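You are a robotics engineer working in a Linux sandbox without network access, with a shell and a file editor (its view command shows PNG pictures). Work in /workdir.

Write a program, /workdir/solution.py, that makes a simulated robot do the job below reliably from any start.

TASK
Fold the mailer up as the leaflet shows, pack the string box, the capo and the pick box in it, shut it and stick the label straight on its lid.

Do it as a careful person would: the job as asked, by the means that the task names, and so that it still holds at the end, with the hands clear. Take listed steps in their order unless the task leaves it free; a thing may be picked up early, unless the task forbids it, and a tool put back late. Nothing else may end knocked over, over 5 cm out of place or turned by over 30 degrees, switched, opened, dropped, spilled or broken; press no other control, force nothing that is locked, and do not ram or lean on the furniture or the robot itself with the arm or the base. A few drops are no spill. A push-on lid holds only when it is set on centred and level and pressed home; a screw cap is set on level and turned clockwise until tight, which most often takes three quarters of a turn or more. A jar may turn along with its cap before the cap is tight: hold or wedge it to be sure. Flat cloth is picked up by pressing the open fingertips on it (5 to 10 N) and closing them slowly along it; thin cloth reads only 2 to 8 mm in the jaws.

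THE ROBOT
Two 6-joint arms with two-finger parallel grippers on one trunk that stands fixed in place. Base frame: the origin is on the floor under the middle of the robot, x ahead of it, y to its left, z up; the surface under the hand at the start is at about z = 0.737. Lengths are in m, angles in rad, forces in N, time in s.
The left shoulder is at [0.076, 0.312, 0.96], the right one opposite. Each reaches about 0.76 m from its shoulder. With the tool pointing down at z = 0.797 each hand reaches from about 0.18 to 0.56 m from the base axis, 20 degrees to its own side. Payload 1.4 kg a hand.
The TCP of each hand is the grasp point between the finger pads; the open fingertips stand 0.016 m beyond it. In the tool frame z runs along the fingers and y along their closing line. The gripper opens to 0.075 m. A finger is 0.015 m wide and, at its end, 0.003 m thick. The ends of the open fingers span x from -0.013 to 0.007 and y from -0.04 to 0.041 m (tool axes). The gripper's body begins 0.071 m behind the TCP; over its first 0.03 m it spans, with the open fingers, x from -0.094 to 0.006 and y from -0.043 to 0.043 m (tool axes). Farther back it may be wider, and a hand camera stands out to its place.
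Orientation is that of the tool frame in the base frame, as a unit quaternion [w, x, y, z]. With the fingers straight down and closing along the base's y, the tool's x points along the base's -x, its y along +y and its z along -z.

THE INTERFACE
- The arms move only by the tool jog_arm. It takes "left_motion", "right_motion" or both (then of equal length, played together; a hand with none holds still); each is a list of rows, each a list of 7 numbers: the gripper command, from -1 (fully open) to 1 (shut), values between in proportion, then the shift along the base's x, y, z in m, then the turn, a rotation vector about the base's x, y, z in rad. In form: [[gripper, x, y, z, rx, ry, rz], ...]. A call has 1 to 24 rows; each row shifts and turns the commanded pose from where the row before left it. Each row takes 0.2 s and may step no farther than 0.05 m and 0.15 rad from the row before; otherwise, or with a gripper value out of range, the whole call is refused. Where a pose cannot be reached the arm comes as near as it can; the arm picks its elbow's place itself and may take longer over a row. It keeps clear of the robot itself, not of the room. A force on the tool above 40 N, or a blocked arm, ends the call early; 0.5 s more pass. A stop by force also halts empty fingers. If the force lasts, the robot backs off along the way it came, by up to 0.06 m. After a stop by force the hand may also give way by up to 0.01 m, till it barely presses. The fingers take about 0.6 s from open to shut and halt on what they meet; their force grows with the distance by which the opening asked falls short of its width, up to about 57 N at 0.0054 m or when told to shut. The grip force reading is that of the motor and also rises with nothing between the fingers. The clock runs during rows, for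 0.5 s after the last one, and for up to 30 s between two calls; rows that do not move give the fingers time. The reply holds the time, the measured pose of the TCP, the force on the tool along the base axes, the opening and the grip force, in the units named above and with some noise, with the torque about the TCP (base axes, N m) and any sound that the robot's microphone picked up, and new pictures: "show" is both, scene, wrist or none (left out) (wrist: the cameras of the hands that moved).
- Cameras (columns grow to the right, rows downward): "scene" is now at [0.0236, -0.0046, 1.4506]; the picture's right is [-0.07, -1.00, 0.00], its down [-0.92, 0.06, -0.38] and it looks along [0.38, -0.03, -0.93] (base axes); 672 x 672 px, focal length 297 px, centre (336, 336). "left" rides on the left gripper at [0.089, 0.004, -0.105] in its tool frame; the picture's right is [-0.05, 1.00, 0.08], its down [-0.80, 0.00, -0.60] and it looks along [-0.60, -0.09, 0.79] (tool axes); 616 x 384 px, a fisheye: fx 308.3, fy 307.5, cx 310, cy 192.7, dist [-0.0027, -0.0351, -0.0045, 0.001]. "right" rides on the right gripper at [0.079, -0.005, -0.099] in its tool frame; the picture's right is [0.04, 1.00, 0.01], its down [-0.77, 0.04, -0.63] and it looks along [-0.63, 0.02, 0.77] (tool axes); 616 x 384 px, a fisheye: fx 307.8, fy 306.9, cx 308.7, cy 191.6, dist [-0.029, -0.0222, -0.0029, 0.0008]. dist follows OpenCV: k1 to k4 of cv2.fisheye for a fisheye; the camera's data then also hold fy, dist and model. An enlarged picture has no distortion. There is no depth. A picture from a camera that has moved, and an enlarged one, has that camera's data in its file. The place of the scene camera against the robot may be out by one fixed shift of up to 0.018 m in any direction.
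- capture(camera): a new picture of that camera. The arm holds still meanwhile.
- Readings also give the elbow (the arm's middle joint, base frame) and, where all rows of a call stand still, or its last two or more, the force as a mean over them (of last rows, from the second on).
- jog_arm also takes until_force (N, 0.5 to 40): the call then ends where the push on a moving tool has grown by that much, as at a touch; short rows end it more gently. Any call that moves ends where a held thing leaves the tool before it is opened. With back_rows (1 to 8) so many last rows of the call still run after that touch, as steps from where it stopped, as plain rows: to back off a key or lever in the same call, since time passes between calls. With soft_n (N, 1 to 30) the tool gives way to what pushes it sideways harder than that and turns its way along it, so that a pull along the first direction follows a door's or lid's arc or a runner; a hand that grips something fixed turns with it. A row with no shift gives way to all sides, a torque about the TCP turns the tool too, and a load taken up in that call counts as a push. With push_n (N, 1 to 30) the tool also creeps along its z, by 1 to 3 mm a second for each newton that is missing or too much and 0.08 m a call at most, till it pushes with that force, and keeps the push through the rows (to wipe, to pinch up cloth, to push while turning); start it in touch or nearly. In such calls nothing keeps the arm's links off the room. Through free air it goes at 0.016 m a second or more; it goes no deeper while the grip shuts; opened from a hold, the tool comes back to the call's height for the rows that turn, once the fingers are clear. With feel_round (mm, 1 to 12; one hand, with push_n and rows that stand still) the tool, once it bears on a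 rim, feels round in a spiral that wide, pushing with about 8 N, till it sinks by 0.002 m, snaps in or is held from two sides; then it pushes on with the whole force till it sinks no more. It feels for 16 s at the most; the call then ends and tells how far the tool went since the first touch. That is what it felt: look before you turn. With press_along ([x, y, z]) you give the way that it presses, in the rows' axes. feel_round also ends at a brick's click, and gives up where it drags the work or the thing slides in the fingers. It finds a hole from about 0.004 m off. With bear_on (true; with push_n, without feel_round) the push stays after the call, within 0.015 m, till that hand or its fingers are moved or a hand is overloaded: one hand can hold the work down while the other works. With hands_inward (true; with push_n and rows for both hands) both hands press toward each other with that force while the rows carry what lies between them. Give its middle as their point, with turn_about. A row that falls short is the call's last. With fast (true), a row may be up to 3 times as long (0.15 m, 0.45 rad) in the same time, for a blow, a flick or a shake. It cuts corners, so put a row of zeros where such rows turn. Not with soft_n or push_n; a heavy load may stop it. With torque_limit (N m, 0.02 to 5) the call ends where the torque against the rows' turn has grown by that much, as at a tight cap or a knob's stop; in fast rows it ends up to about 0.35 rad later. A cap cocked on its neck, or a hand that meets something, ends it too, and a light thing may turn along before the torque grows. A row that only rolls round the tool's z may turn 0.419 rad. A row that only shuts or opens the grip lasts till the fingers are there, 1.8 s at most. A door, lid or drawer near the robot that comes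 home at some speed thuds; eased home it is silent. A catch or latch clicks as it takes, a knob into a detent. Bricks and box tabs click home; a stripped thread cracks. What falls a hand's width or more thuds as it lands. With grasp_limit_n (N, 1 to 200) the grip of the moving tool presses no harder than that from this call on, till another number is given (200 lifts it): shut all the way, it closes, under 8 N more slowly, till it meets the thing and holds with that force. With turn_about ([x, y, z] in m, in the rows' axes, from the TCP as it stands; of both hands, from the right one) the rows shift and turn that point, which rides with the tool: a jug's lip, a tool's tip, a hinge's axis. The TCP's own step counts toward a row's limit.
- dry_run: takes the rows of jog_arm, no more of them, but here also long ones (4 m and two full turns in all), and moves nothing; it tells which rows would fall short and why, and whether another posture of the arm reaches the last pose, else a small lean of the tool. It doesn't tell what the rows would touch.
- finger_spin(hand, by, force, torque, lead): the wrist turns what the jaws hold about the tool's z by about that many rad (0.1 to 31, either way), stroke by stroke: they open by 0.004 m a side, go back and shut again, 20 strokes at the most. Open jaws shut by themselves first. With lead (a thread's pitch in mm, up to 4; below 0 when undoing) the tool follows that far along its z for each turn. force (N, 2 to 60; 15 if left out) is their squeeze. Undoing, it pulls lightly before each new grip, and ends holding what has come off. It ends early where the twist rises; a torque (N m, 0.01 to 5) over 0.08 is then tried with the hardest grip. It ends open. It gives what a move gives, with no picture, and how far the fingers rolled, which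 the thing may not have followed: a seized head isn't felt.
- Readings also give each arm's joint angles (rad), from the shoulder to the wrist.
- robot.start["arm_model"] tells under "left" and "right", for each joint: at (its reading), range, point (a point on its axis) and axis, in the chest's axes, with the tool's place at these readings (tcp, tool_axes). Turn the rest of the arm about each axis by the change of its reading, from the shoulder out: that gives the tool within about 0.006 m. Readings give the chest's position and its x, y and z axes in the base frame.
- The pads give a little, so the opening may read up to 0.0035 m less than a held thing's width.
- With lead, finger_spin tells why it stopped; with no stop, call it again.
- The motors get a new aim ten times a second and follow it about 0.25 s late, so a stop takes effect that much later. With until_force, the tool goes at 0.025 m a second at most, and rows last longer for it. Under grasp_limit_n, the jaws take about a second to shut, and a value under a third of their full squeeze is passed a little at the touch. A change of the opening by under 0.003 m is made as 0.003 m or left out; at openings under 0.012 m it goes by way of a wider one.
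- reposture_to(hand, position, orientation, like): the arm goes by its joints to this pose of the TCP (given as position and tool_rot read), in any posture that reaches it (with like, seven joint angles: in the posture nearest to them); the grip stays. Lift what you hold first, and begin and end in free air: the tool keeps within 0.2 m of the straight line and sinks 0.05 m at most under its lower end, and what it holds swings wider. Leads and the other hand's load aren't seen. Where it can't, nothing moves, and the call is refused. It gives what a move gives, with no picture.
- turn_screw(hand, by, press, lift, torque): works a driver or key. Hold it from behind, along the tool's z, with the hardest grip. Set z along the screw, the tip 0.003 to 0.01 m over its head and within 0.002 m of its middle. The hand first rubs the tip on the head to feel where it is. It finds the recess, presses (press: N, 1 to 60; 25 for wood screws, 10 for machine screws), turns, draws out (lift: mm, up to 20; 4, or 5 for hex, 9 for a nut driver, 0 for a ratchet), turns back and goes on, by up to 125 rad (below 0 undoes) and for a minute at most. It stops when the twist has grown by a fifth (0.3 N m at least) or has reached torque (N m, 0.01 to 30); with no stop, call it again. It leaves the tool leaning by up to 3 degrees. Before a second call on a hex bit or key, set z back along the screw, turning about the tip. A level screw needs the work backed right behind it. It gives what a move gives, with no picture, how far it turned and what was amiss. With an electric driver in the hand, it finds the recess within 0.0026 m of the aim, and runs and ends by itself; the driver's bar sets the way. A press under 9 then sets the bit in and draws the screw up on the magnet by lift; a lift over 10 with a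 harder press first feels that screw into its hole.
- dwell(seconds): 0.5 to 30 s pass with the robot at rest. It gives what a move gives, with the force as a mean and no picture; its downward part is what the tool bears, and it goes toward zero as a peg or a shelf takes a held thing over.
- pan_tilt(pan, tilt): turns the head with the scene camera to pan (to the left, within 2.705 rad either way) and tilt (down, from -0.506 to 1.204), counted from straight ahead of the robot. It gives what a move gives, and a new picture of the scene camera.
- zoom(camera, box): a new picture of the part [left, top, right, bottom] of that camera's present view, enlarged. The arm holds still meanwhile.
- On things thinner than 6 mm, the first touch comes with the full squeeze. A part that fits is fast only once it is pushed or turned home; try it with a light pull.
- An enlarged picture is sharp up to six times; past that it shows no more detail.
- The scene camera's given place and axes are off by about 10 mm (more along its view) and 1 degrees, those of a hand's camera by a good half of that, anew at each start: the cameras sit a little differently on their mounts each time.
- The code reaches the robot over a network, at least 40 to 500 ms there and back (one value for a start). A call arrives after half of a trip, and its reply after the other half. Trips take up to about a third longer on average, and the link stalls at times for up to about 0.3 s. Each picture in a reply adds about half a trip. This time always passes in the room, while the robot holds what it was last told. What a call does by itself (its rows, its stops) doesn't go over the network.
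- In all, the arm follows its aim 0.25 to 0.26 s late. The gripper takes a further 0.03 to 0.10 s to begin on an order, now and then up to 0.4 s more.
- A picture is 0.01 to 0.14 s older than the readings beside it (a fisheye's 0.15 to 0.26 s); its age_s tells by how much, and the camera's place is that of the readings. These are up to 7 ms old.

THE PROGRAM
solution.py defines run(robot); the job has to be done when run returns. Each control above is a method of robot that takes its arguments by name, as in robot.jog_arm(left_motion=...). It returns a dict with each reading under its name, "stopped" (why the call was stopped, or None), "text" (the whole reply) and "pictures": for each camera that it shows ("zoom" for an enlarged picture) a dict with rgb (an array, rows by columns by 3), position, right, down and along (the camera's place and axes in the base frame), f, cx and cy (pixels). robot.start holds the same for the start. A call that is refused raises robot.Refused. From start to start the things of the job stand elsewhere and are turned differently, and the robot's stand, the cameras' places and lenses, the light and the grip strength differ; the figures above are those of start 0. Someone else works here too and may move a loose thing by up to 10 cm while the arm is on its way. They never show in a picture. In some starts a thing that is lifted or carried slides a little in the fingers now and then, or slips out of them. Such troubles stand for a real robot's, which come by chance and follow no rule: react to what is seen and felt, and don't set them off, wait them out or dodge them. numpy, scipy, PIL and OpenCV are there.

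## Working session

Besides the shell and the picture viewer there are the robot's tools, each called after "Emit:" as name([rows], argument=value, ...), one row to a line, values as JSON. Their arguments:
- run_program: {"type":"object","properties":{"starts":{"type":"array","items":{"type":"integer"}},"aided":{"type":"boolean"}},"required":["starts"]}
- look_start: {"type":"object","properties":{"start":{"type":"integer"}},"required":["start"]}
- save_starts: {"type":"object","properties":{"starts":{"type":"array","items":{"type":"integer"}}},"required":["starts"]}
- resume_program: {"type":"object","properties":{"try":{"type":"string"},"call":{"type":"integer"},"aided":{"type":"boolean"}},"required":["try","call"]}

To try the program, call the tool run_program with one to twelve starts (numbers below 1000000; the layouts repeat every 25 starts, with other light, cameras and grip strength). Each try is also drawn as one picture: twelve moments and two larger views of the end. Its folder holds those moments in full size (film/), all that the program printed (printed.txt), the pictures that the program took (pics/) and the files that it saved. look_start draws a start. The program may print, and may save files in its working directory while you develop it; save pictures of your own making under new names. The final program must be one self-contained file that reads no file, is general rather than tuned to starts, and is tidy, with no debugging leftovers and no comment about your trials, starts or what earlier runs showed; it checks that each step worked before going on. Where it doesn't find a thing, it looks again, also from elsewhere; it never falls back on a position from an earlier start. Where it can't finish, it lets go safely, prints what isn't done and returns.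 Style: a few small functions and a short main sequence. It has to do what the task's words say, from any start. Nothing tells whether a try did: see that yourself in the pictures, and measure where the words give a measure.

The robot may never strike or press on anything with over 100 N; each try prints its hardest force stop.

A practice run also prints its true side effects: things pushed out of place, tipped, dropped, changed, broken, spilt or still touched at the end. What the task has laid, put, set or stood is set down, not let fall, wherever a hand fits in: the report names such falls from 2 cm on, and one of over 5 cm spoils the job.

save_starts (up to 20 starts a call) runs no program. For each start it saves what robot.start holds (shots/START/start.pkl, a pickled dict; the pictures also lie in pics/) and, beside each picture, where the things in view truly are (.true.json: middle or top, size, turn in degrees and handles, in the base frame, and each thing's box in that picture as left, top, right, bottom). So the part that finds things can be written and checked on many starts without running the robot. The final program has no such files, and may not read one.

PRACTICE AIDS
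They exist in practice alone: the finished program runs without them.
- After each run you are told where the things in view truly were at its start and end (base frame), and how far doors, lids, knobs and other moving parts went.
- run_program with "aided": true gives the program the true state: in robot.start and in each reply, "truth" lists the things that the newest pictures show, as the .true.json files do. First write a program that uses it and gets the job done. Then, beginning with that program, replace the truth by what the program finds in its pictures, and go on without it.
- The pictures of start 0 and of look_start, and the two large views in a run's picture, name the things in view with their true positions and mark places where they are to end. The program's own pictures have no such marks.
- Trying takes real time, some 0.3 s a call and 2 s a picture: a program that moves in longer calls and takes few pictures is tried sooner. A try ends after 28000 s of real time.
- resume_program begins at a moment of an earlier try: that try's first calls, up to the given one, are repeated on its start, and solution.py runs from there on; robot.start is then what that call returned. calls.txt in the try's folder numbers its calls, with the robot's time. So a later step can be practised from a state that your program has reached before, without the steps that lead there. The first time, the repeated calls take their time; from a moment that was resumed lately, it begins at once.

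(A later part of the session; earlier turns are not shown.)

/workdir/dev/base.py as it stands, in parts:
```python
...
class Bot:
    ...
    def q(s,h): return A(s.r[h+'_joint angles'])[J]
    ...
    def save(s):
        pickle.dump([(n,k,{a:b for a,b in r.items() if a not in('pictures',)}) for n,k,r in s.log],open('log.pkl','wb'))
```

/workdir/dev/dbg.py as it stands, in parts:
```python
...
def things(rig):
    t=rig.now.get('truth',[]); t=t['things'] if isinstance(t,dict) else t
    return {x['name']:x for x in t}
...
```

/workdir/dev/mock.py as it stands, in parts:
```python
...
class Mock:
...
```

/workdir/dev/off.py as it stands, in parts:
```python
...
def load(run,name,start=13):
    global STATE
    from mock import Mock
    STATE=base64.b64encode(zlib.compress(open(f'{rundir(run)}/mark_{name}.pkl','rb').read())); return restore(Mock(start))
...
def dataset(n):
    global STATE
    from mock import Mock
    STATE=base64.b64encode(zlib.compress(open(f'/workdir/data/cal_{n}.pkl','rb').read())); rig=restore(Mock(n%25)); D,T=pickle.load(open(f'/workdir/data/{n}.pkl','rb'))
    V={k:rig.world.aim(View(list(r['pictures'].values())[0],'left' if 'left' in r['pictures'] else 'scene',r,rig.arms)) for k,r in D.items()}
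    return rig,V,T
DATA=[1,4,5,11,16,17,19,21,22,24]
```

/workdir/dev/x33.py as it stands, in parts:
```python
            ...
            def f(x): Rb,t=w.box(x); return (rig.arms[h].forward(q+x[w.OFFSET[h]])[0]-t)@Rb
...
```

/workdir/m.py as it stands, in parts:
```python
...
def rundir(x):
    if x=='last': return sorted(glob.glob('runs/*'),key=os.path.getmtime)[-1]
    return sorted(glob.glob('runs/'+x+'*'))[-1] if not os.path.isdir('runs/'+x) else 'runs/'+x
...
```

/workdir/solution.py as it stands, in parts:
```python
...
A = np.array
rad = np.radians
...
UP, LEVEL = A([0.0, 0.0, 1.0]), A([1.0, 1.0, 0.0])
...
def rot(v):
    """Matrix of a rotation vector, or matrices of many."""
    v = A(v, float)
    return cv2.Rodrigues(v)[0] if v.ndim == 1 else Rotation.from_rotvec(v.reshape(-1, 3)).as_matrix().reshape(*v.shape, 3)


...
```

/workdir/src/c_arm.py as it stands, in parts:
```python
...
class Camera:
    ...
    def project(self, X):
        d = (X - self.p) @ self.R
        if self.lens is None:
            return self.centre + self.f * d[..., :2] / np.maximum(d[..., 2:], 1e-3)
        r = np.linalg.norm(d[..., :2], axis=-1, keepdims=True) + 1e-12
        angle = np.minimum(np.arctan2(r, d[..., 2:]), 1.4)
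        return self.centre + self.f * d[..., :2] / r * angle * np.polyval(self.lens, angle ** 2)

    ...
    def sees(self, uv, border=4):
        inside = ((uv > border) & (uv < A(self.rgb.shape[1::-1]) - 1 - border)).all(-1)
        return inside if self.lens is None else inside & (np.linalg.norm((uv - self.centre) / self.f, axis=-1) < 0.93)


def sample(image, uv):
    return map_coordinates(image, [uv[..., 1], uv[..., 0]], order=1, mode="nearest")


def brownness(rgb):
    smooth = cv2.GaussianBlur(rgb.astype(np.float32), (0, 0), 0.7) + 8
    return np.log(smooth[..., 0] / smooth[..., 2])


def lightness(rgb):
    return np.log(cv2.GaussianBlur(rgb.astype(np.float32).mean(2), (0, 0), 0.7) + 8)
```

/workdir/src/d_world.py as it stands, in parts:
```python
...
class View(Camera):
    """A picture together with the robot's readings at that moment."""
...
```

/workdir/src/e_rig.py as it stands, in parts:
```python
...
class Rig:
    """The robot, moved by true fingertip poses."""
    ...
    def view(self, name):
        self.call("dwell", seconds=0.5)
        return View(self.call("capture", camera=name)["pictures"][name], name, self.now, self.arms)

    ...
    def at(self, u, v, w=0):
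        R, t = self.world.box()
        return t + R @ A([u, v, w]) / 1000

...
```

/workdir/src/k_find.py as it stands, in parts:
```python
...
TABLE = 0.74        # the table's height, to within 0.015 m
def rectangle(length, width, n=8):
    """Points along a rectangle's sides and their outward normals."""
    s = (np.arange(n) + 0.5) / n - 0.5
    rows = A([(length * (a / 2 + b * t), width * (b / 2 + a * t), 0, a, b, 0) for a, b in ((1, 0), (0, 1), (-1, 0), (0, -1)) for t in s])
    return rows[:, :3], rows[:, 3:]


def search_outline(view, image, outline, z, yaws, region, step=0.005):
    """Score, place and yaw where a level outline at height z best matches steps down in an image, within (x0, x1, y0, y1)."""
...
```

View /tmp/a.png

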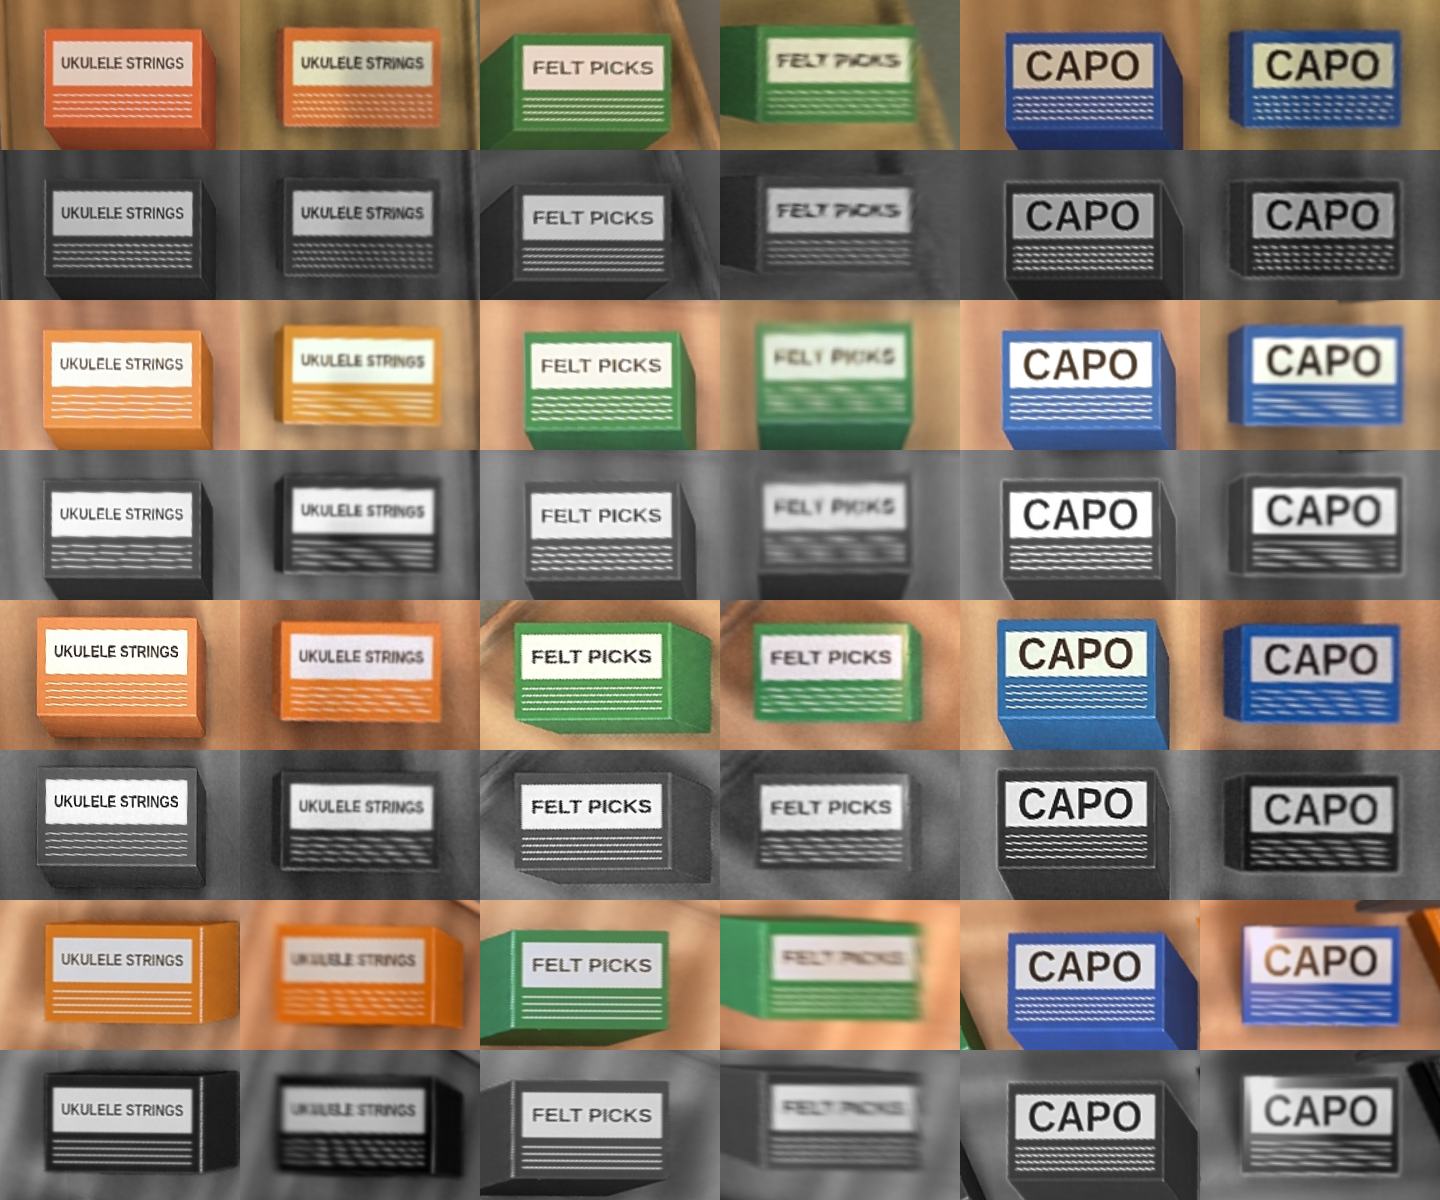

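```bash
cd /workdir && cat > /tmp/fb.py <<'E'
class Block(NamedTuple):
    middle: np.ndarray
    axes: np.ndarray
    half: np.ndarray

# Size, and weights of log red, green and blue whose least sum marks the colour.
ITEMS = {"string box": ((0.086, 0.043, 0.020), [(1, -1, 0), (0.6, 0, -0.6)]),
         "pick box": ((0.055, 0.038, 0.020), [(-1, 1, 0), (0, 1, -1)]),
         "capo": ((0.070, 0.040, 0.022), [(-1, 0, 1), (0, -1, 1)])}
NAME_FIELD = A([0.875, 0.46])

def find_rectangles(view, image, size, centre, far):
    """The level rectangles of about this size, around centre and at its height, that are bright in an image; the plainest first."""
    step = max(far / 400, size[1] / 100)
    grid = centre + np.stack(np.meshgrid(*[np.arange(-far, far, step)] * 2, 0), -1)[:, :, 0]
    uv, disc = view.project(grid), cv2.getStructuringElement(cv2.MORPH_ELLIPSE, (int(size[1] / 4 / step) | 1,) * 2)
    plan, found = np.where(view.sees(uv), sample(image, uv), image.min()), []
    for level in np.arange(np.percentile(image, 20), plan.max(), 0.03):
        for outline in cv2.findContours((plan > level).astype(np.uint8), cv2.RETR_LIST, cv2.CHAIN_APPROX_SIMPLE)[0]:
            if not 0.7 < -cv2.contourArea(outline, True) * step ** 2 / np.prod(size) < 1.5:
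                continue
            corner = outline.min((0, 1)) - 1
            solid = cv2.fillPoly(np.zeros(np.ptp(outline, (0, 1))[::-1] + 3, np.uint8), [outline - corner], 1)
            solid = np.argwhere(cv2.morphologyEx(solid, cv2.MORPH_OPEN, disc).T) + corner
            (x, y), (a, b), yaw = cv2.minAreaRect(solid)
            sides = A([max(a, b), min(a, b), 0]) * step
            if np.abs(sides[:2] / size - 1).max() < 0.17 and len(solid) > 0.9 * (a + 0.5) * (b + 0.5):
                found.append(Block(grid[0, 0] + [x * step, y * step, 0], rot(UP * rad((yaw + 90 * (a >= b)) % 180 - 90)), sides / 2))
    groups = {tuple(k for k, b in enumerate(found) if np.linalg.norm(b.middle - a.middle) < size[1] / 2) for a in found}
    DBG[:]=sorted(map(len,groups))[::-1]
    return [found[g[len(g) // 2]] for g in sorted(groups, key=len, reverse=True) if len(g) > 2]

def whiteness(rgb):
    return np.log(cv2.GaussianBlur(rgb.astype(np.float32), (0, 0), 0.5).min(2) + 8)

def find_item(view, name, centre, far):
    """Find a box by the white name field on its top and the colour of its rim. centre is at the height of its underside."""
    (*size, height), weights = ITEMS[name]
    colour, found = (np.log(view.rgb + 8.0) @ A(weights).T).min(2), [(0.15, None)]
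    for (middle, axes, half), side in product(find_rectangles(view, whiteness(view.rgb), size * NAME_FIELD, centre + UP * height, far), (1, -1)):
        half = A([*half[:2] / NAME_FIELD, height / 2])
        middle = middle + axes @ (half * [0, 0.3 * side, -1])
        rim, out = (a @ axes.T for a in rectangle(*2 * half[:2] - 0.004))
        rim += middle - np.outer(np.sign(((view.p - middle - rim) * out).sum(1)), UP * half[2])
        found.append((sample(colour, view.project(rim)).mean(), Block(middle, axes, half)))
    SC[:]=sorted([f[0] for f in found[1:]])[::-1]
    return max(found, key=lambda f: f[0])[1]
DBG=[];SC=[]
E
cat > /tmp/t10.py <<'E'
exec(open('/workdir/dev/off.py').read()); exec(open('/tmp/fb.py').read())
for n in DATA:
    rig,V,T=dataset(n); z=rig.at(0,0)[2]
    for name in [*ITEMS,'tray','label']:
        t=T.get('spares tray' if name=='tray' else name); s=f'{n:2d} {name[:6]:6s}'; c=A((t or T['capo'])['centre'])
        for key,cen,far in((('before',2 if name=='label' else 1),A([.5,-.3 if name=='label' else .45,0]),.4),('label' if name=='label' else 'capo',c,.19),(('hand',name),c,.15)):
            if key not in V: continue
            t0=time.time(); v=V[key]; cen=cen*LEVEL+UP*z; SC[:]=[]
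            if name in ITEMS: b=find_item(v,name,cen+UP*.0045,far)
            elif name=='tray': b=(find_rectangles(v,brownness(v.rgb),(.28,.17),cen+UP*.005,far)+[None])[0]
            else: b=(find_rectangles(v,whiteness(v.rgb),(.09,.06),cen+UP*.0744,far)+[None])[0]
            s+=' | %-6s %-9s'%(','.join(map(str,DBG)),','.join('%.0f'%(x*100) for x in SC[:3]))
            if b and t:
                yaw=np.degrees(np.arctan2(b.axes[1,0],b.axes[0,0])); ty=t['yaw']+90*(t['size'][0]<t['size'][1])
                s+=' %4.1f %4.1f %4.1f° %2.0f %2.0f'%(*((b.middle-c)*1000)[:2],(yaw-ty+90)%180-90,*(b.half[:2]*2000-A(sorted(t['size'][:2])[::-1])*1000))
            else: s+=' '*22
        print(s)
print(time.time()-t0)
E
python3 /tmp/t10.py
```

```text
 1 string | 27     63,53     -1.4 -1.8 -0.3° -0 -0 | 30     68,55     -1.3 -1.9 -0.1°  0 -1 | 34,2   52,37     -1.3 -1.6 -0.2°  0  0
 1 pick b | 29     13,1                            | 32     32,8      -3.1 -3.1 -0.2°  1 -1 | 26     34,11     -1.2  0.2 -0.0°  1 -1
 1 capo   | 17,7   33,-3,-63 -2.1 -1.9  0.3°  0 -0 | 25     50,5      -2.1 -1.8  0.3°  1 -1 | 34     39,-5     -1.9 -1.8  0.0°  1  0
 1 tray   | 15               -0.0 -0.5  0.1°  5  3 | 16               -0.4 -0.7  0.1°  4  2
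 1 label  | 28               -0.9  0.7  0.2°  1  3 | 29               -1.0  1.2  0.1°  1  2
 4 string | 31,22  76,58,-2  -1.4 -2.1  0.4°  0 -1 | 28,25  81,57,-8  -1.2 -2.1  0.4°  0 -1 | 41,18  72,57,5   -0.8 -1.8 -0.1°  1  0
 4 pick b | 28     39,11     -0.6 -2.4 -0.6°  1 -2 | 25     51,20     -0.5 -2.3 -0.5°  1 -2 | 27     43,9       1.0 -1.4 -0.6°  2 -1
 4 capo   | 31,28  17,-14,-124 -2.5 -1.8 -0.1°  1 -0 | 28,27  40,-6,-131 -2.3 -1.7 -0.2°  0 -1 | 34,22  48,-3,-107 -1.8 -0.9 -0.6°  0 -0
 4 tray   |                                        | 18                                    
 4 label  |                                        | 15               -0.9  0.5  0.1°  1  1
 5 string | 23,20  46,40,-8  -1.6 -0.7 -0.2°  1 -1 | 25,24  48,41,-14 -1.3 -0.7 -0.3°  1 -1 | 33,18  37,29,-6  -0.3 -2.1 -0.3°  2 -0
 5 pick b | 21     25,5      -1.1 -0.3  0.4°  0 -0 | 24     38,10     -1.1 -0.3  0.4°  0 -0 | 18     32,12      2.3  2.1  0.5°  1  0
 5 capo   | 22,4   35,2,-44  -1.3 -0.3 -0.1°  1 -0 | 26,1   39,5      -1.4 -0.3  0.3°  1 -0 | 28,7   33,-3,-38 -0.1 -2.4 -0.4°  3  1
 5 tray   | 12                                     | 12                                    
 5 label  | 24               -0.4  1.5  0.2°  1  3 | 33               -0.3  1.4  0.0°  1  2
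11 string | 27,4   64,48,-6  -1.5 -1.6  0.1°  0 -0 | 29,3   69,50,-10 -1.3 -1.6  0.1°  0 -1 | 39,11  66,52,-1  -0.9 -1.8 -0.4°  2  1
11 pick b | 24     25,3      -3.0 -1.5  0.6°  0 -1 | 32,1   43,13     -3.0 -1.5  0.6°  1 -0 | 29     33,12     -4.3 -9.7 -0.0°  3  2
11 capo   | 23     33,-7     -2.4 -1.4  0.7°  0 -0 | 33     40,-4     -2.4 -1.4  0.4°  0 -1 | 38     30,-13    -1.6 -1.2  0.3°  2  1
11 tray   | 14                                     | 15                                    
11 label  | 21                2.4 -0.9 -0.5°  1  3 | 27                2.4 -0.7 -0.1°  1  3
16 string | 20     77,57      1.7  0.9 -0.8° -1 -1 | 19     77,58      1.7  0.9 -0.6°  0 -0 | 32,5   74,59,-0   0.2 -1.6 -0.4°  1  0
16 pick b | 24,1   33,9      -0.0 -0.5 -0.0° -0 -2 | 23     45,17     -0.2 -0.6  0.3°  0 -1 | 32     27,2       0.3  0.5 -0.0°  1 -0
16 capo   | 22     35,1       0.1  0.0 -0.2°  0 -0 | 21     45,6       0.1 -0.0  0.0°  0 -1 | 32     43,-2     -0.5 -0.8 -0.3°  1  1
16 tray   | 15                1.7  0.3 -0.2°  6  3 | 15                1.5  0.3 -0.2°  6  3
16 label  | 14                1.6  0.8  0.2°  1  3 | 13                1.6  0.8  0.2°  1  2
17 string | 27     49,37      2.0  1.1 -0.2°  1 -0 | 28     51,37      2.1  1.3 -0.3°  1 -1 | 34     55,46      1.1  0.8 -0.6°  1 -0
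17 pick b | 28     33,5       1.0  0.1  0.1°  0 -1 | 28     44,10      1.0  0.3  0.3° -0 -1 | 17     37,9       1.6  0.8  0.2°  0 -1
17 capo   | 25,1   30,-4      1.8  1.6  0.2°  1 -0 | 27     33,-2      1.9  1.7  0.2°  1 -1 | 38     52,3       0.1 -0.5 -0.0°  1  0
17 tray   | 9                                      | 9                                     
17 label  | 23                1.3  2.5 -0.6°  1  2 | 31                1.3  2.7 -0.6°  1  2
19 string | 20     47,32      1.4  0.1  0.2°  0 -2 | 22     48,34      1.4  0.1  0.2°  0 -2 | 31,8   57,46,5    2.1  0.6  0.2°  2  1
19 pick b | 25     40,18     -0.8 -2.0 -0.3°  1 -1 | 25     40,18     -0.8 -1.9 -0.2°  1 -1 | 27     28,0       1.5 -2.0 -0.3°  1  0
19 capo   | 28,21  33,2,-109 -0.1 -0.5 -0.6°  0 -1 | 28,20  36,4,-111 -0.2 -0.5 -0.5°  0 -1 | 26,4   24,-15,-93  0.8 -2.1 -0.4°  2  1
19 tray   | 12                0.7 -0.1 -0.6°  5  4 | 12                0.5 -0.0 -0.5°  4  4
19 label  | 30               -0.6  1.2 -0.1°  1  2 | 30               -0.7  1.1 -0.1°  1  2
21 string | 22     57,40     -0.5 -0.7 -0.1° -1 -2 | 27     59,38     -0.5 -0.7 -0.1°  0 -1 | 35     64,46     -1.4  0.4 -0.1°  1 -0
21 pick b | 24     48,21     -0.1 -1.0 -0.0°  1 -0 | 30     55,26     -0.0 -0.9 -0.3°  1 -0 | 24     49,24     -0.6 -0.6 -0.7°  1  0
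21 capo   | 28     31,-5     -1.2 -1.0  0.2°  0  0 | 33     40,0      -1.2 -1.1  0.3°  0 -0 | 24     20,-20    -0.4  1.4  0.6°  1  0
21 tray   | 19                                     | 19                                    
21 label  | 30                0.9 -0.1  0.3°  2  2 | 30                0.9 -0.2  0.5°  2  2
22 string | 26,24  54,43,-14 -1.9 -2.1 -0.4° -1 -2 | 26,25  52,43,-17 -1.9 -2.0 -0.5° -1 -2 | 34     62,48      1.0  1.4 -0.4°  1 -1
22 pick b | 2                                      | 25     17,3      -2.0 -4.8 -0.4° -0 -1 | 9      9,-7                           
22 capo   | 26,16,7 49,7,-26  -1.6 -2.4  0.1° -0 -0 | 26,13  56,11,-104 -1.6 -2.4  0.0° -0 -1 | 20     -120,-139                      
22 tray   |                                        | 12                                    
22 label  | 24                1.0  0.3 -0.4°  1  2 | 25                0.9  0.5 -0.4°  1  2
24 string | 27,21  54,42,-18  1.1 -0.2 -0.1°  2  0 | 29,24  56,44,-25  1.1 -0.0  0.1°  2 -1 | 32,15  59,45,-3  -0.6 -2.3  0.0°  3  0
24 pick b | 31     31,10      0.4 -1.2  0.0°  1 -0 | 33,1,1 48,21      0.4 -1.1 -0.1°  1 -0 | 28     40,7       1.2  1.8  0.2°  1 -0
24 capo   | 31,18  35,-1,-47  1.0 -0.9  0.2°  1  0 | 29,21  42,3,-51   1.1 -0.8  0.2°  1 -0 | 35,15  44,-2,-52 -0.1 -1.4  0.2°  2  1
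24 tray   | 14                                     | 14                                    
24 label  |                                        |                                       
0.1457529067993164
```

```bash
cd /workdir && cat > /tmp/t11.py <<'E'
exec(open('/workdir/dev/off.py').read()); exec(open('/tmp/fb.py').read())
from mock import Mock
D,T=pickle.load(open('/workdir/data/11.pkl','rb')); t=D['hand','pick box']['truth']; t=t['things'] if isinstance(t,dict) else t
print([x['centre'] for x in t if x['name']=='pick box'],T['pick box']['centre'],D['hand','pick box']['left_joint angles'],D['hand','pick box']['left_wrist_force'])
names=set()
for n in range(25): names|={t['name'] for t in Mock(n).start['truth'] if 'mailer' not in t['name']}
print(names)
ims=[]
for n in range(25):
    rig=Rig(Mock(n)); v=View(rig.now['pictures']['scene'],'scene',rig.now,rig.arms); T=things(rig)
    line=np.outer(np.linspace(-.4,.4,41),[0,1,0]); t0=time.time()
    s,p,yaw=search_outline(v,-brownness(v.rgb),(line,0*line+[-1,0,0]),TABLE,rad(np.arange(-24,25,1.5)),(.19,.45,-.003,.003))
    c=A([.5,.1,TABLE]); tr=find_rectangles(v,brownness(v.rgb),(.28,.17),c+UP*.005,.8); d1=list(DBG); lb=find_rectangles(v,whiteness(v.rgb),(.09,.06),c+UP*.0744,.8)
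    R=rot(UP*yaw)
    print(n,'%.2f %.3f %.0f/%.0f'%(s,p[0],np.degrees(yaw),T['label']['yaw']+90 if 'label' in T else 99),[b.middle[:2].round(2).tolist() for b in tr],d1,[b.middle[:2].round(2).tolist() for b in lb],DBG,[(k,((A(t['centre'])-p)@R)[:2].round(2).tolist(),t['size']) for k,t in T.items() if 'leaf' in k or 'stand' in k],'%.1f'%(time.time()-t0))
E
python3 /tmp/t11.py
```

```text
[[0.616, 0.244, 0.752]] [0.616, 0.244, 0.752] [0.143, 1.152, 0.0, 0.686, 1.244, 1.524, -1.742] [0.8, -1.1, 0.4]
{'capo', 'clock reset key', 'chess clock', 'pick box', 'label feeder', 'empty can', 'spares tray', 'white player clock key', 'label', 'black player clock key', 'string box', 'sandwich press switch'}
0 0.58 0.215 4/7 [[0.44, 0.31]] [5] [[0.46, -0.35]] [17] [] 0.6
1 0.44 0.345 10/4 [] [] [] [] [] 0.6
2 0.44 0.230 12/9 [[0.99, -0.21]] [3] [[0.51, -0.21]] [16] [] 0.6
3 0.69 0.285 14/10 [[0.39, 0.47]] [6] [] [] [] 0.6
4 0.45 0.210 -15/-18 [[0.51, 0.12]] [16] [[0.33, -0.51]] [19] [] 0.6
5 0.41 0.315 6/3 [[0.52, 0.3]] [11] [] [] [] 0.5
6 0.78 0.330 -10/-7 [[0.64, 0.25]] [9] [] [2] [] 0.6
7 0.44 0.240 2/-1 [[0.5, 0.37]] [11] [[0.49, -0.26]] [34] [] 0.6
8 0.29 0.210 7/4 [] [1] [[0.48, -0.3]] [9] [] 0.6
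9 0.83 0.310 -2/-1 [[0.56, 0.43]] [16, 1] [[0.54, -0.26]] [18, 1] [] 0.7
10 0.59 0.280 -7/-6 [[0.57, 0.28]] [14] [[0.45, -0.43]] [11] [] 0.6
11 0.32 0.225 -14/-12 [[0.52, 0.24]] [12] [[0.38, -0.41]] [13] [] 0.7
12 0.29 0.195 7/5 [] [] [[0.46, -0.26]] [18] [] 0.6
13 0.58 0.260 15/16 [] [] [] [] [] 0.6
14 0.51 0.275 6/6 [] [] [] [] [] 0.5
15 0.79 0.270 7/7 [] [] [[0.55, -0.31]] [8] [] 0.6
16 0.77 0.270 6/9 [] [] [[0.54, -0.3]] [14] [] 0.6
17 0.60 0.225 0/-1 [] [] [] [2] [] 0.6
18 0.68 0.295 -14/-11 [[0.6, 0.28], [0.89, -0.52]] [15, 3] [[0.44, -0.35]] [13] [] 0.6
19 0.68 0.260 10/12 [[0.43, 0.51]] [11, 1] [[0.52, -0.18]] [19] [] 0.6
20 0.83 0.310 -4/-7 [[0.61, 0.42]] [12] [[0.54, -0.27]] [6] [] 0.7
21 0.60 0.275 -6/-10 [[0.57, 0.4], [0.94, -0.4]] [16, 4] [[0.48, -0.25]] [25] [] 0.6
22 0.45 0.305 15/12 [[0.57, 0.66]] [7] [] [] [] 0.6
23 0.62 0.250 -9/-13 [[0.53, 0.17]] [15] [[0.4, -0.46]] [10] [] 0.6
24 0.39 0.215 -2/-3 [] [] [] [] [] 0.6
```

```bash
cd /workdir && cat > /tmp/t11.py <<'E'
exec(open('/workdir/dev/off.py').read()); exec(open('/tmp/fb.py').read())
from mock import Mock
ims=[]
for n in range(25):
    rig=Rig(Mock(n)); v=View(rig.now['pictures']['scene'],'scene',rig.now,rig.arms); T=things(rig)
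    R=rot(UP*rad(T['label']['yaw']+90)); c=A(T['label']['centre'])-UP*.0744
    g=np.stack(np.meshgrid(np.arange(.5,-.42,-.004),np.arange(.8,-.3,-.004),0,indexing='ij'),-1)[:,:,0]@R.T+c; uv=v.project(g)
    im=np.ascontiguousarray(np.dstack([sample(v.rgb[...,k],uv) for k in range(3)]))
    def px(p): q=(A(p)-c)@R; return (int((.8-q[1])/.004),int((.5-q[0])/.004))
    cv2.line(im,px([.43,-.3,c[2]]),px([.43,.3,c[2]]),(255,0,0)); cv2.line(im,px([.3,0,c[2]]),px([.714,0,c[2]]),(255,0,0))
    cv2.putText(im,str(n),(3,15),0,.5,(255,255,0),1); ims.append(im)
Image.fromarray(np.vstack([np.hstack(ims[k:k+5]) for k in range(0,25,5)])).save('/tmp/a.png')
E
python3 /tmp/t11.py
```

```text
(no output)
```

View /tmp/a.png

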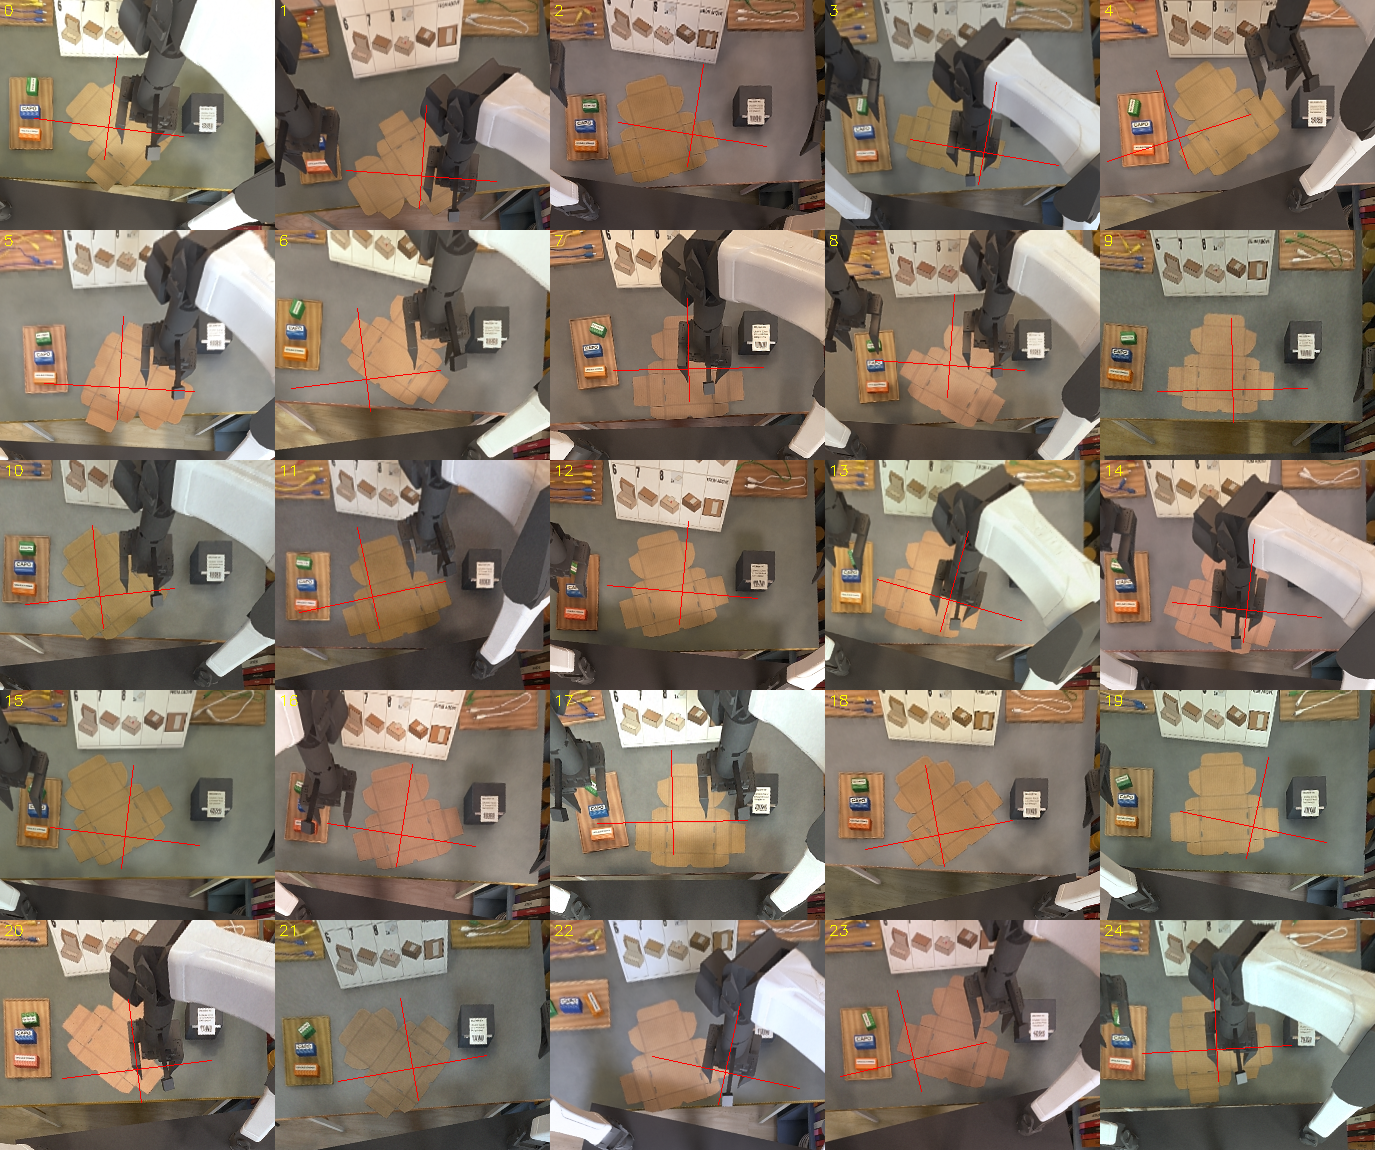

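```bash
cd /workdir && for d in runs/*; do n=$(ls $d/pics/*.png 2>/dev/null | wc -l); o=$(ls $d/ov*.png 2>/dev/null | wc -l); [ $n -gt 0 -o $o -gt 0 ] && echo -n "$(basename $d):$n/$o "; done; echo; df -h /workdir | tail -1
```

```text
002_start1:1/0 004_start0:3/0 011_start7:1/0 021_start7:3/0 022_start11:18/0 022_start13:19/0 023_start13:10/2 024_start13:10/2 025_start13:25/0 026_start13:19/0 027_start13:1/0 028_start13:14/0 029_start13:13/2 030_start13:32/11 031_start13:17/3 032_start13:13/5 033_start13:24/2 034_start13:9/1 035_start13:15/2 036_start13:13/1 037_start13:14/0 038_start13:12/0 039_start13:15/0 040_start13:8/0 041_start13:26/4 042_start13:31/4 043_start13:21/3 044_start13:20/0 045_start13:25/1 046_start13:19/1 047_start13:15/2 048_start13:39/5 049_start13:40/5 050_start13:31/5 051_start13:30/3 052_start13:6/1 053_start13:28/3 054_start13:9/1 055_start13:15/1 056_start13:13/1 057_start13:12/1 058_start13:8/1 059_start13:6/0 060_start13:17/1 061_start13:20/1 062_start13:11/4 063_start13:1/0 064_start13:13/2 065_start13:7/2 066_start13:7/2 067_start13:22/5 068_start13:9/2 069_start13:11/4 070_start13:14/1 071_start13:14/1 072_start13:15/4 073_start13:16/4 074_start13:45/2 075_start13:24/7 076_start13:40/6 077_start13:16/2 078_start13:34/9 079_start13:31/4 080_start13:32/4 081_start13:22/2 082_start13:21/0 083_start13:22/2 084_start13:17/0 085_start13:27/2 086_start13:13/2 087_start13:11/2 088_start13:28/2 089_start13:28/1 090_start13:28/1 091_start13:25/1 092_start13:4/1 093_start13:16/0 094_start13:5/0 095_start13:9/0 096_start1:30/0 096_start11:30/0 096_start16:30/0 096_start17:30/0 096_start19:30/0 096_start21:30/0 096_start22:30/0 096_start24:30/0 096_start4:30/0 096_start5:30/0 
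/dev/vda        252G  3.1G   79G   4% /
```

```bash
cd /workdir && cat > /tmp/t12.py <<'E'
import glob,os,numpy as np
from PIL import Image,ImageDraw
ims=[]
for r in('041','049','050','053','072','080','088'):
    for f in sorted(glob.glob(f'runs/{r}_start13/ov_*_s.png')):
        im=Image.open(f).convert('RGB').crop((70,60,620,540)).resize((440,384),Image.LANCZOS); ImageDraw.Draw(im).text((3,3),r+' '+os.path.basename(f),fill=(255,255,0)); ims.append(np.array(im))
print(len(ims)); ims=(ims+[ims[0]*0]*4)[:16]
Image.fromarray(np.vstack([np.hstack(ims[k:k+4]) for k in range(0,16,4)])).save('/tmp/a.png')
E
python3 /tmp/t12.py
```

```text
21
```

View /tmp/a.png

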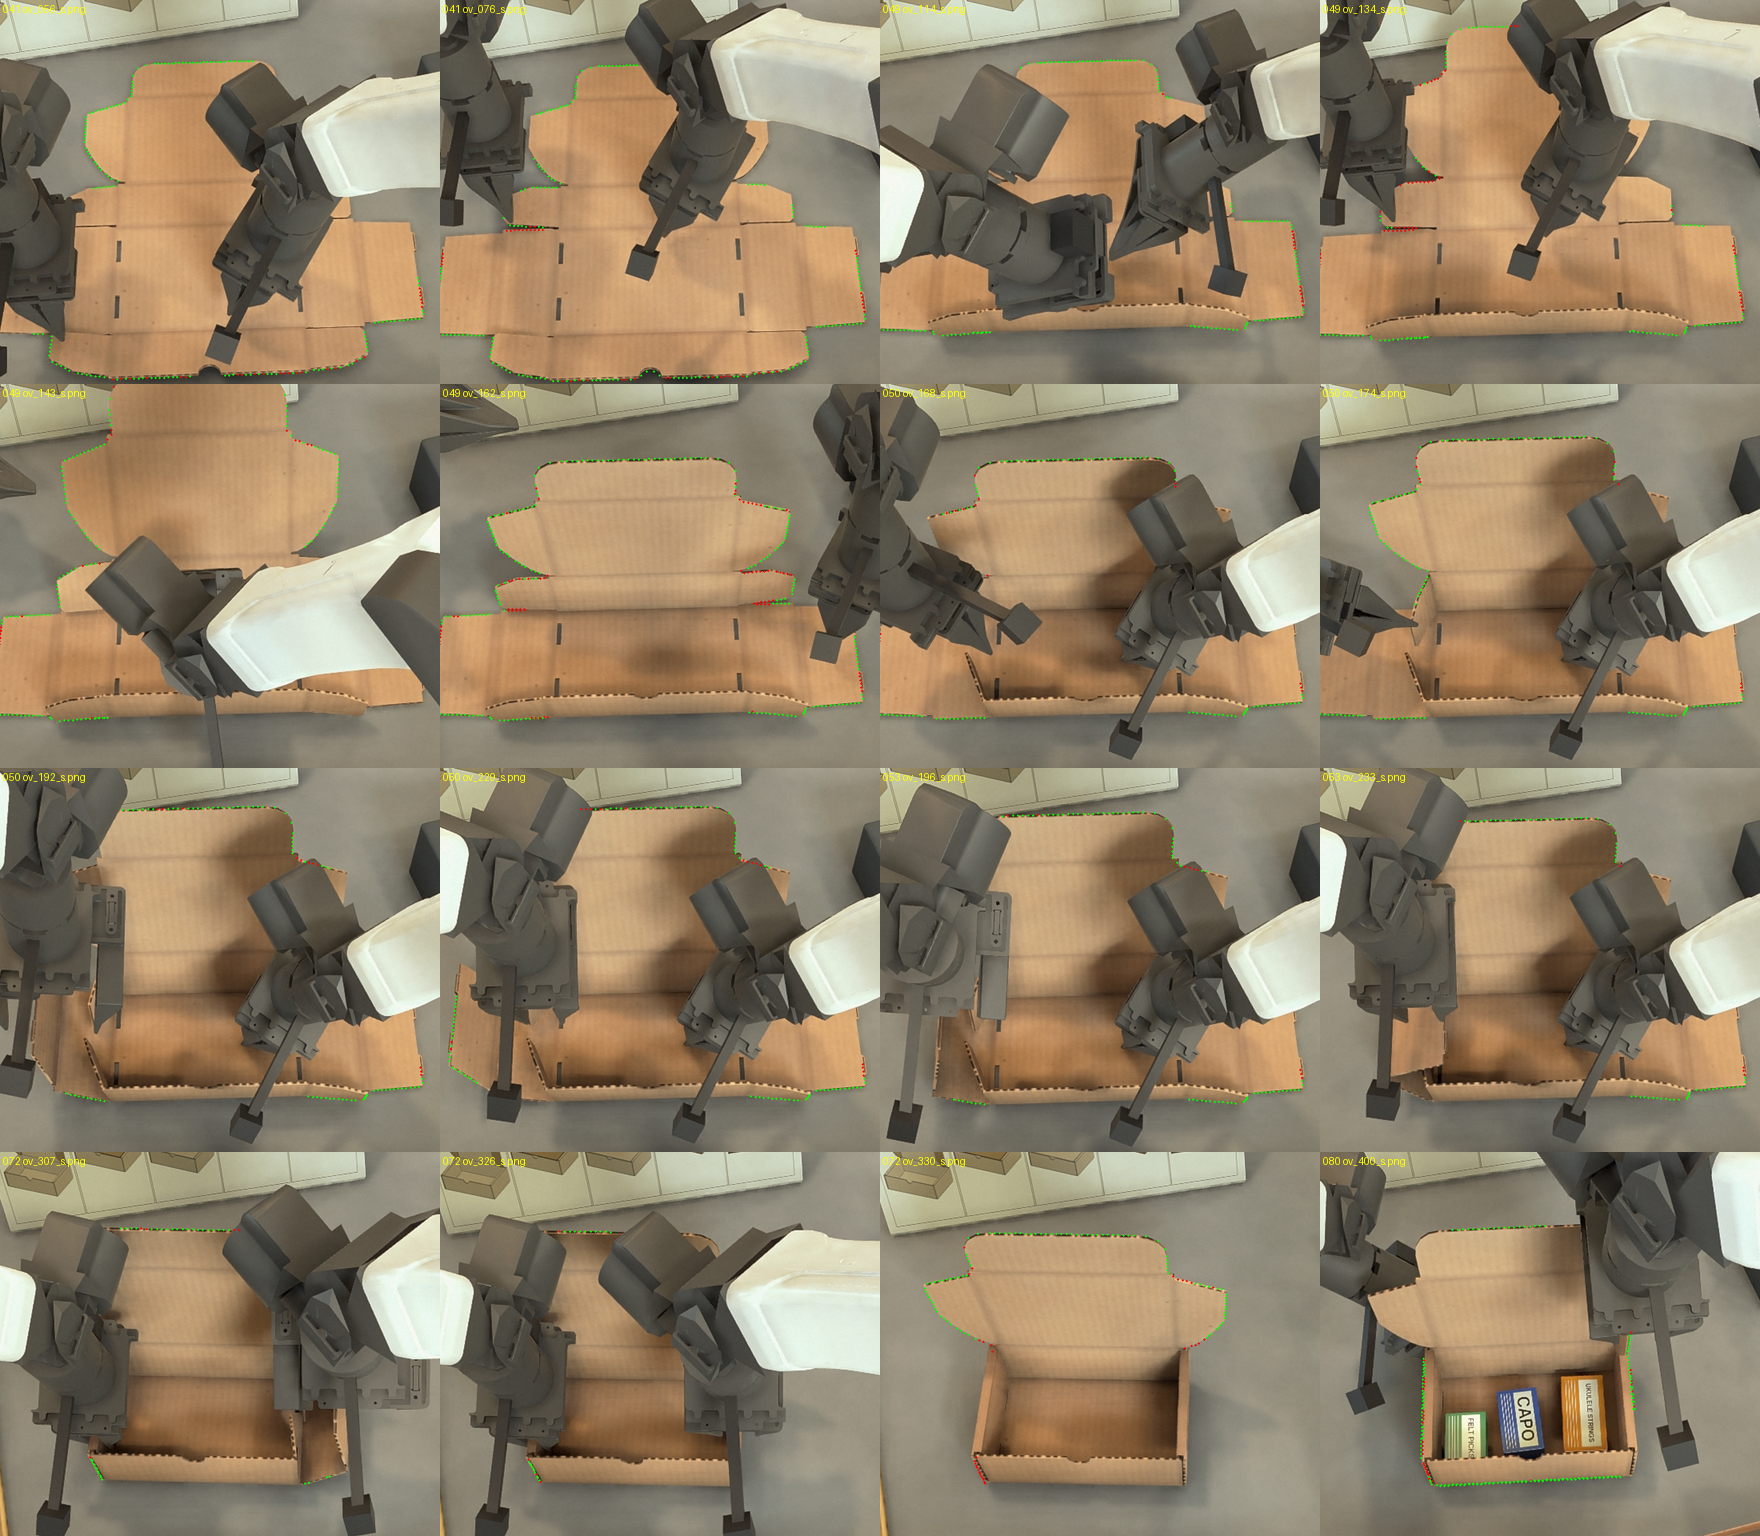

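```bash
cd /workdir && ls runs/050_start13/pics | head -8; cat > /tmp/t12.py <<'E'
exec(open('/workdir/dev/off.py').read())
ims=[]
for r,m in(('050','ears'),('053','lifted'),('080','wingL'),('088','tuck'),('092','closed')):
    rig=load(r,m); fs=sorted(glob.glob(rundir(r)+'/pics/*zoom.png')); ov=A(Image.open(rundir(r)+f'/ov_{rig.n:03d}_s.png').convert('RGB')).astype(int)
    f=min(fs,key=lambda f:np.abs(A(Image.open(f).convert('RGB'))-ov).mean()); print(r,m,f)
    rgb=A(Image.open(f).convert('RGB')); L=lightness(rgb)
    b=cv2.morphologyEx(L,cv2.MORPH_BLACKHAT,cv2.getStructuringElement(cv2.MORPH_ELLIPSE,(7,7))); b=cv2.GaussianBlur(b,(0,0),1.5)
    ims.append(np.vstack([rgb[100:560,130:510],np.dstack([np.clip(b*600,0,255).astype(np.uint8)]*3)[100:560,130:510]]))
Image.fromarray(np.hstack(ims)).save('/tmp/a.png')
E
python3 /tmp/t12.py
```

```text
194_zoom.json
194_zoom.png
200_left.json
200_left.png
201_zoom.json
201_zoom.png
207_left.json
207_left.png
050 ears runs/050_start13/pics/208_zoom.png
053 lifted runs/053_start13/pics/235_zoom.png
080 wingL runs/080_start13/pics/477_zoom.png
088 tuck runs/088_start13/pics/488_zoom.png
092 closed runs/092_start13/pics/558_zoom.png
```

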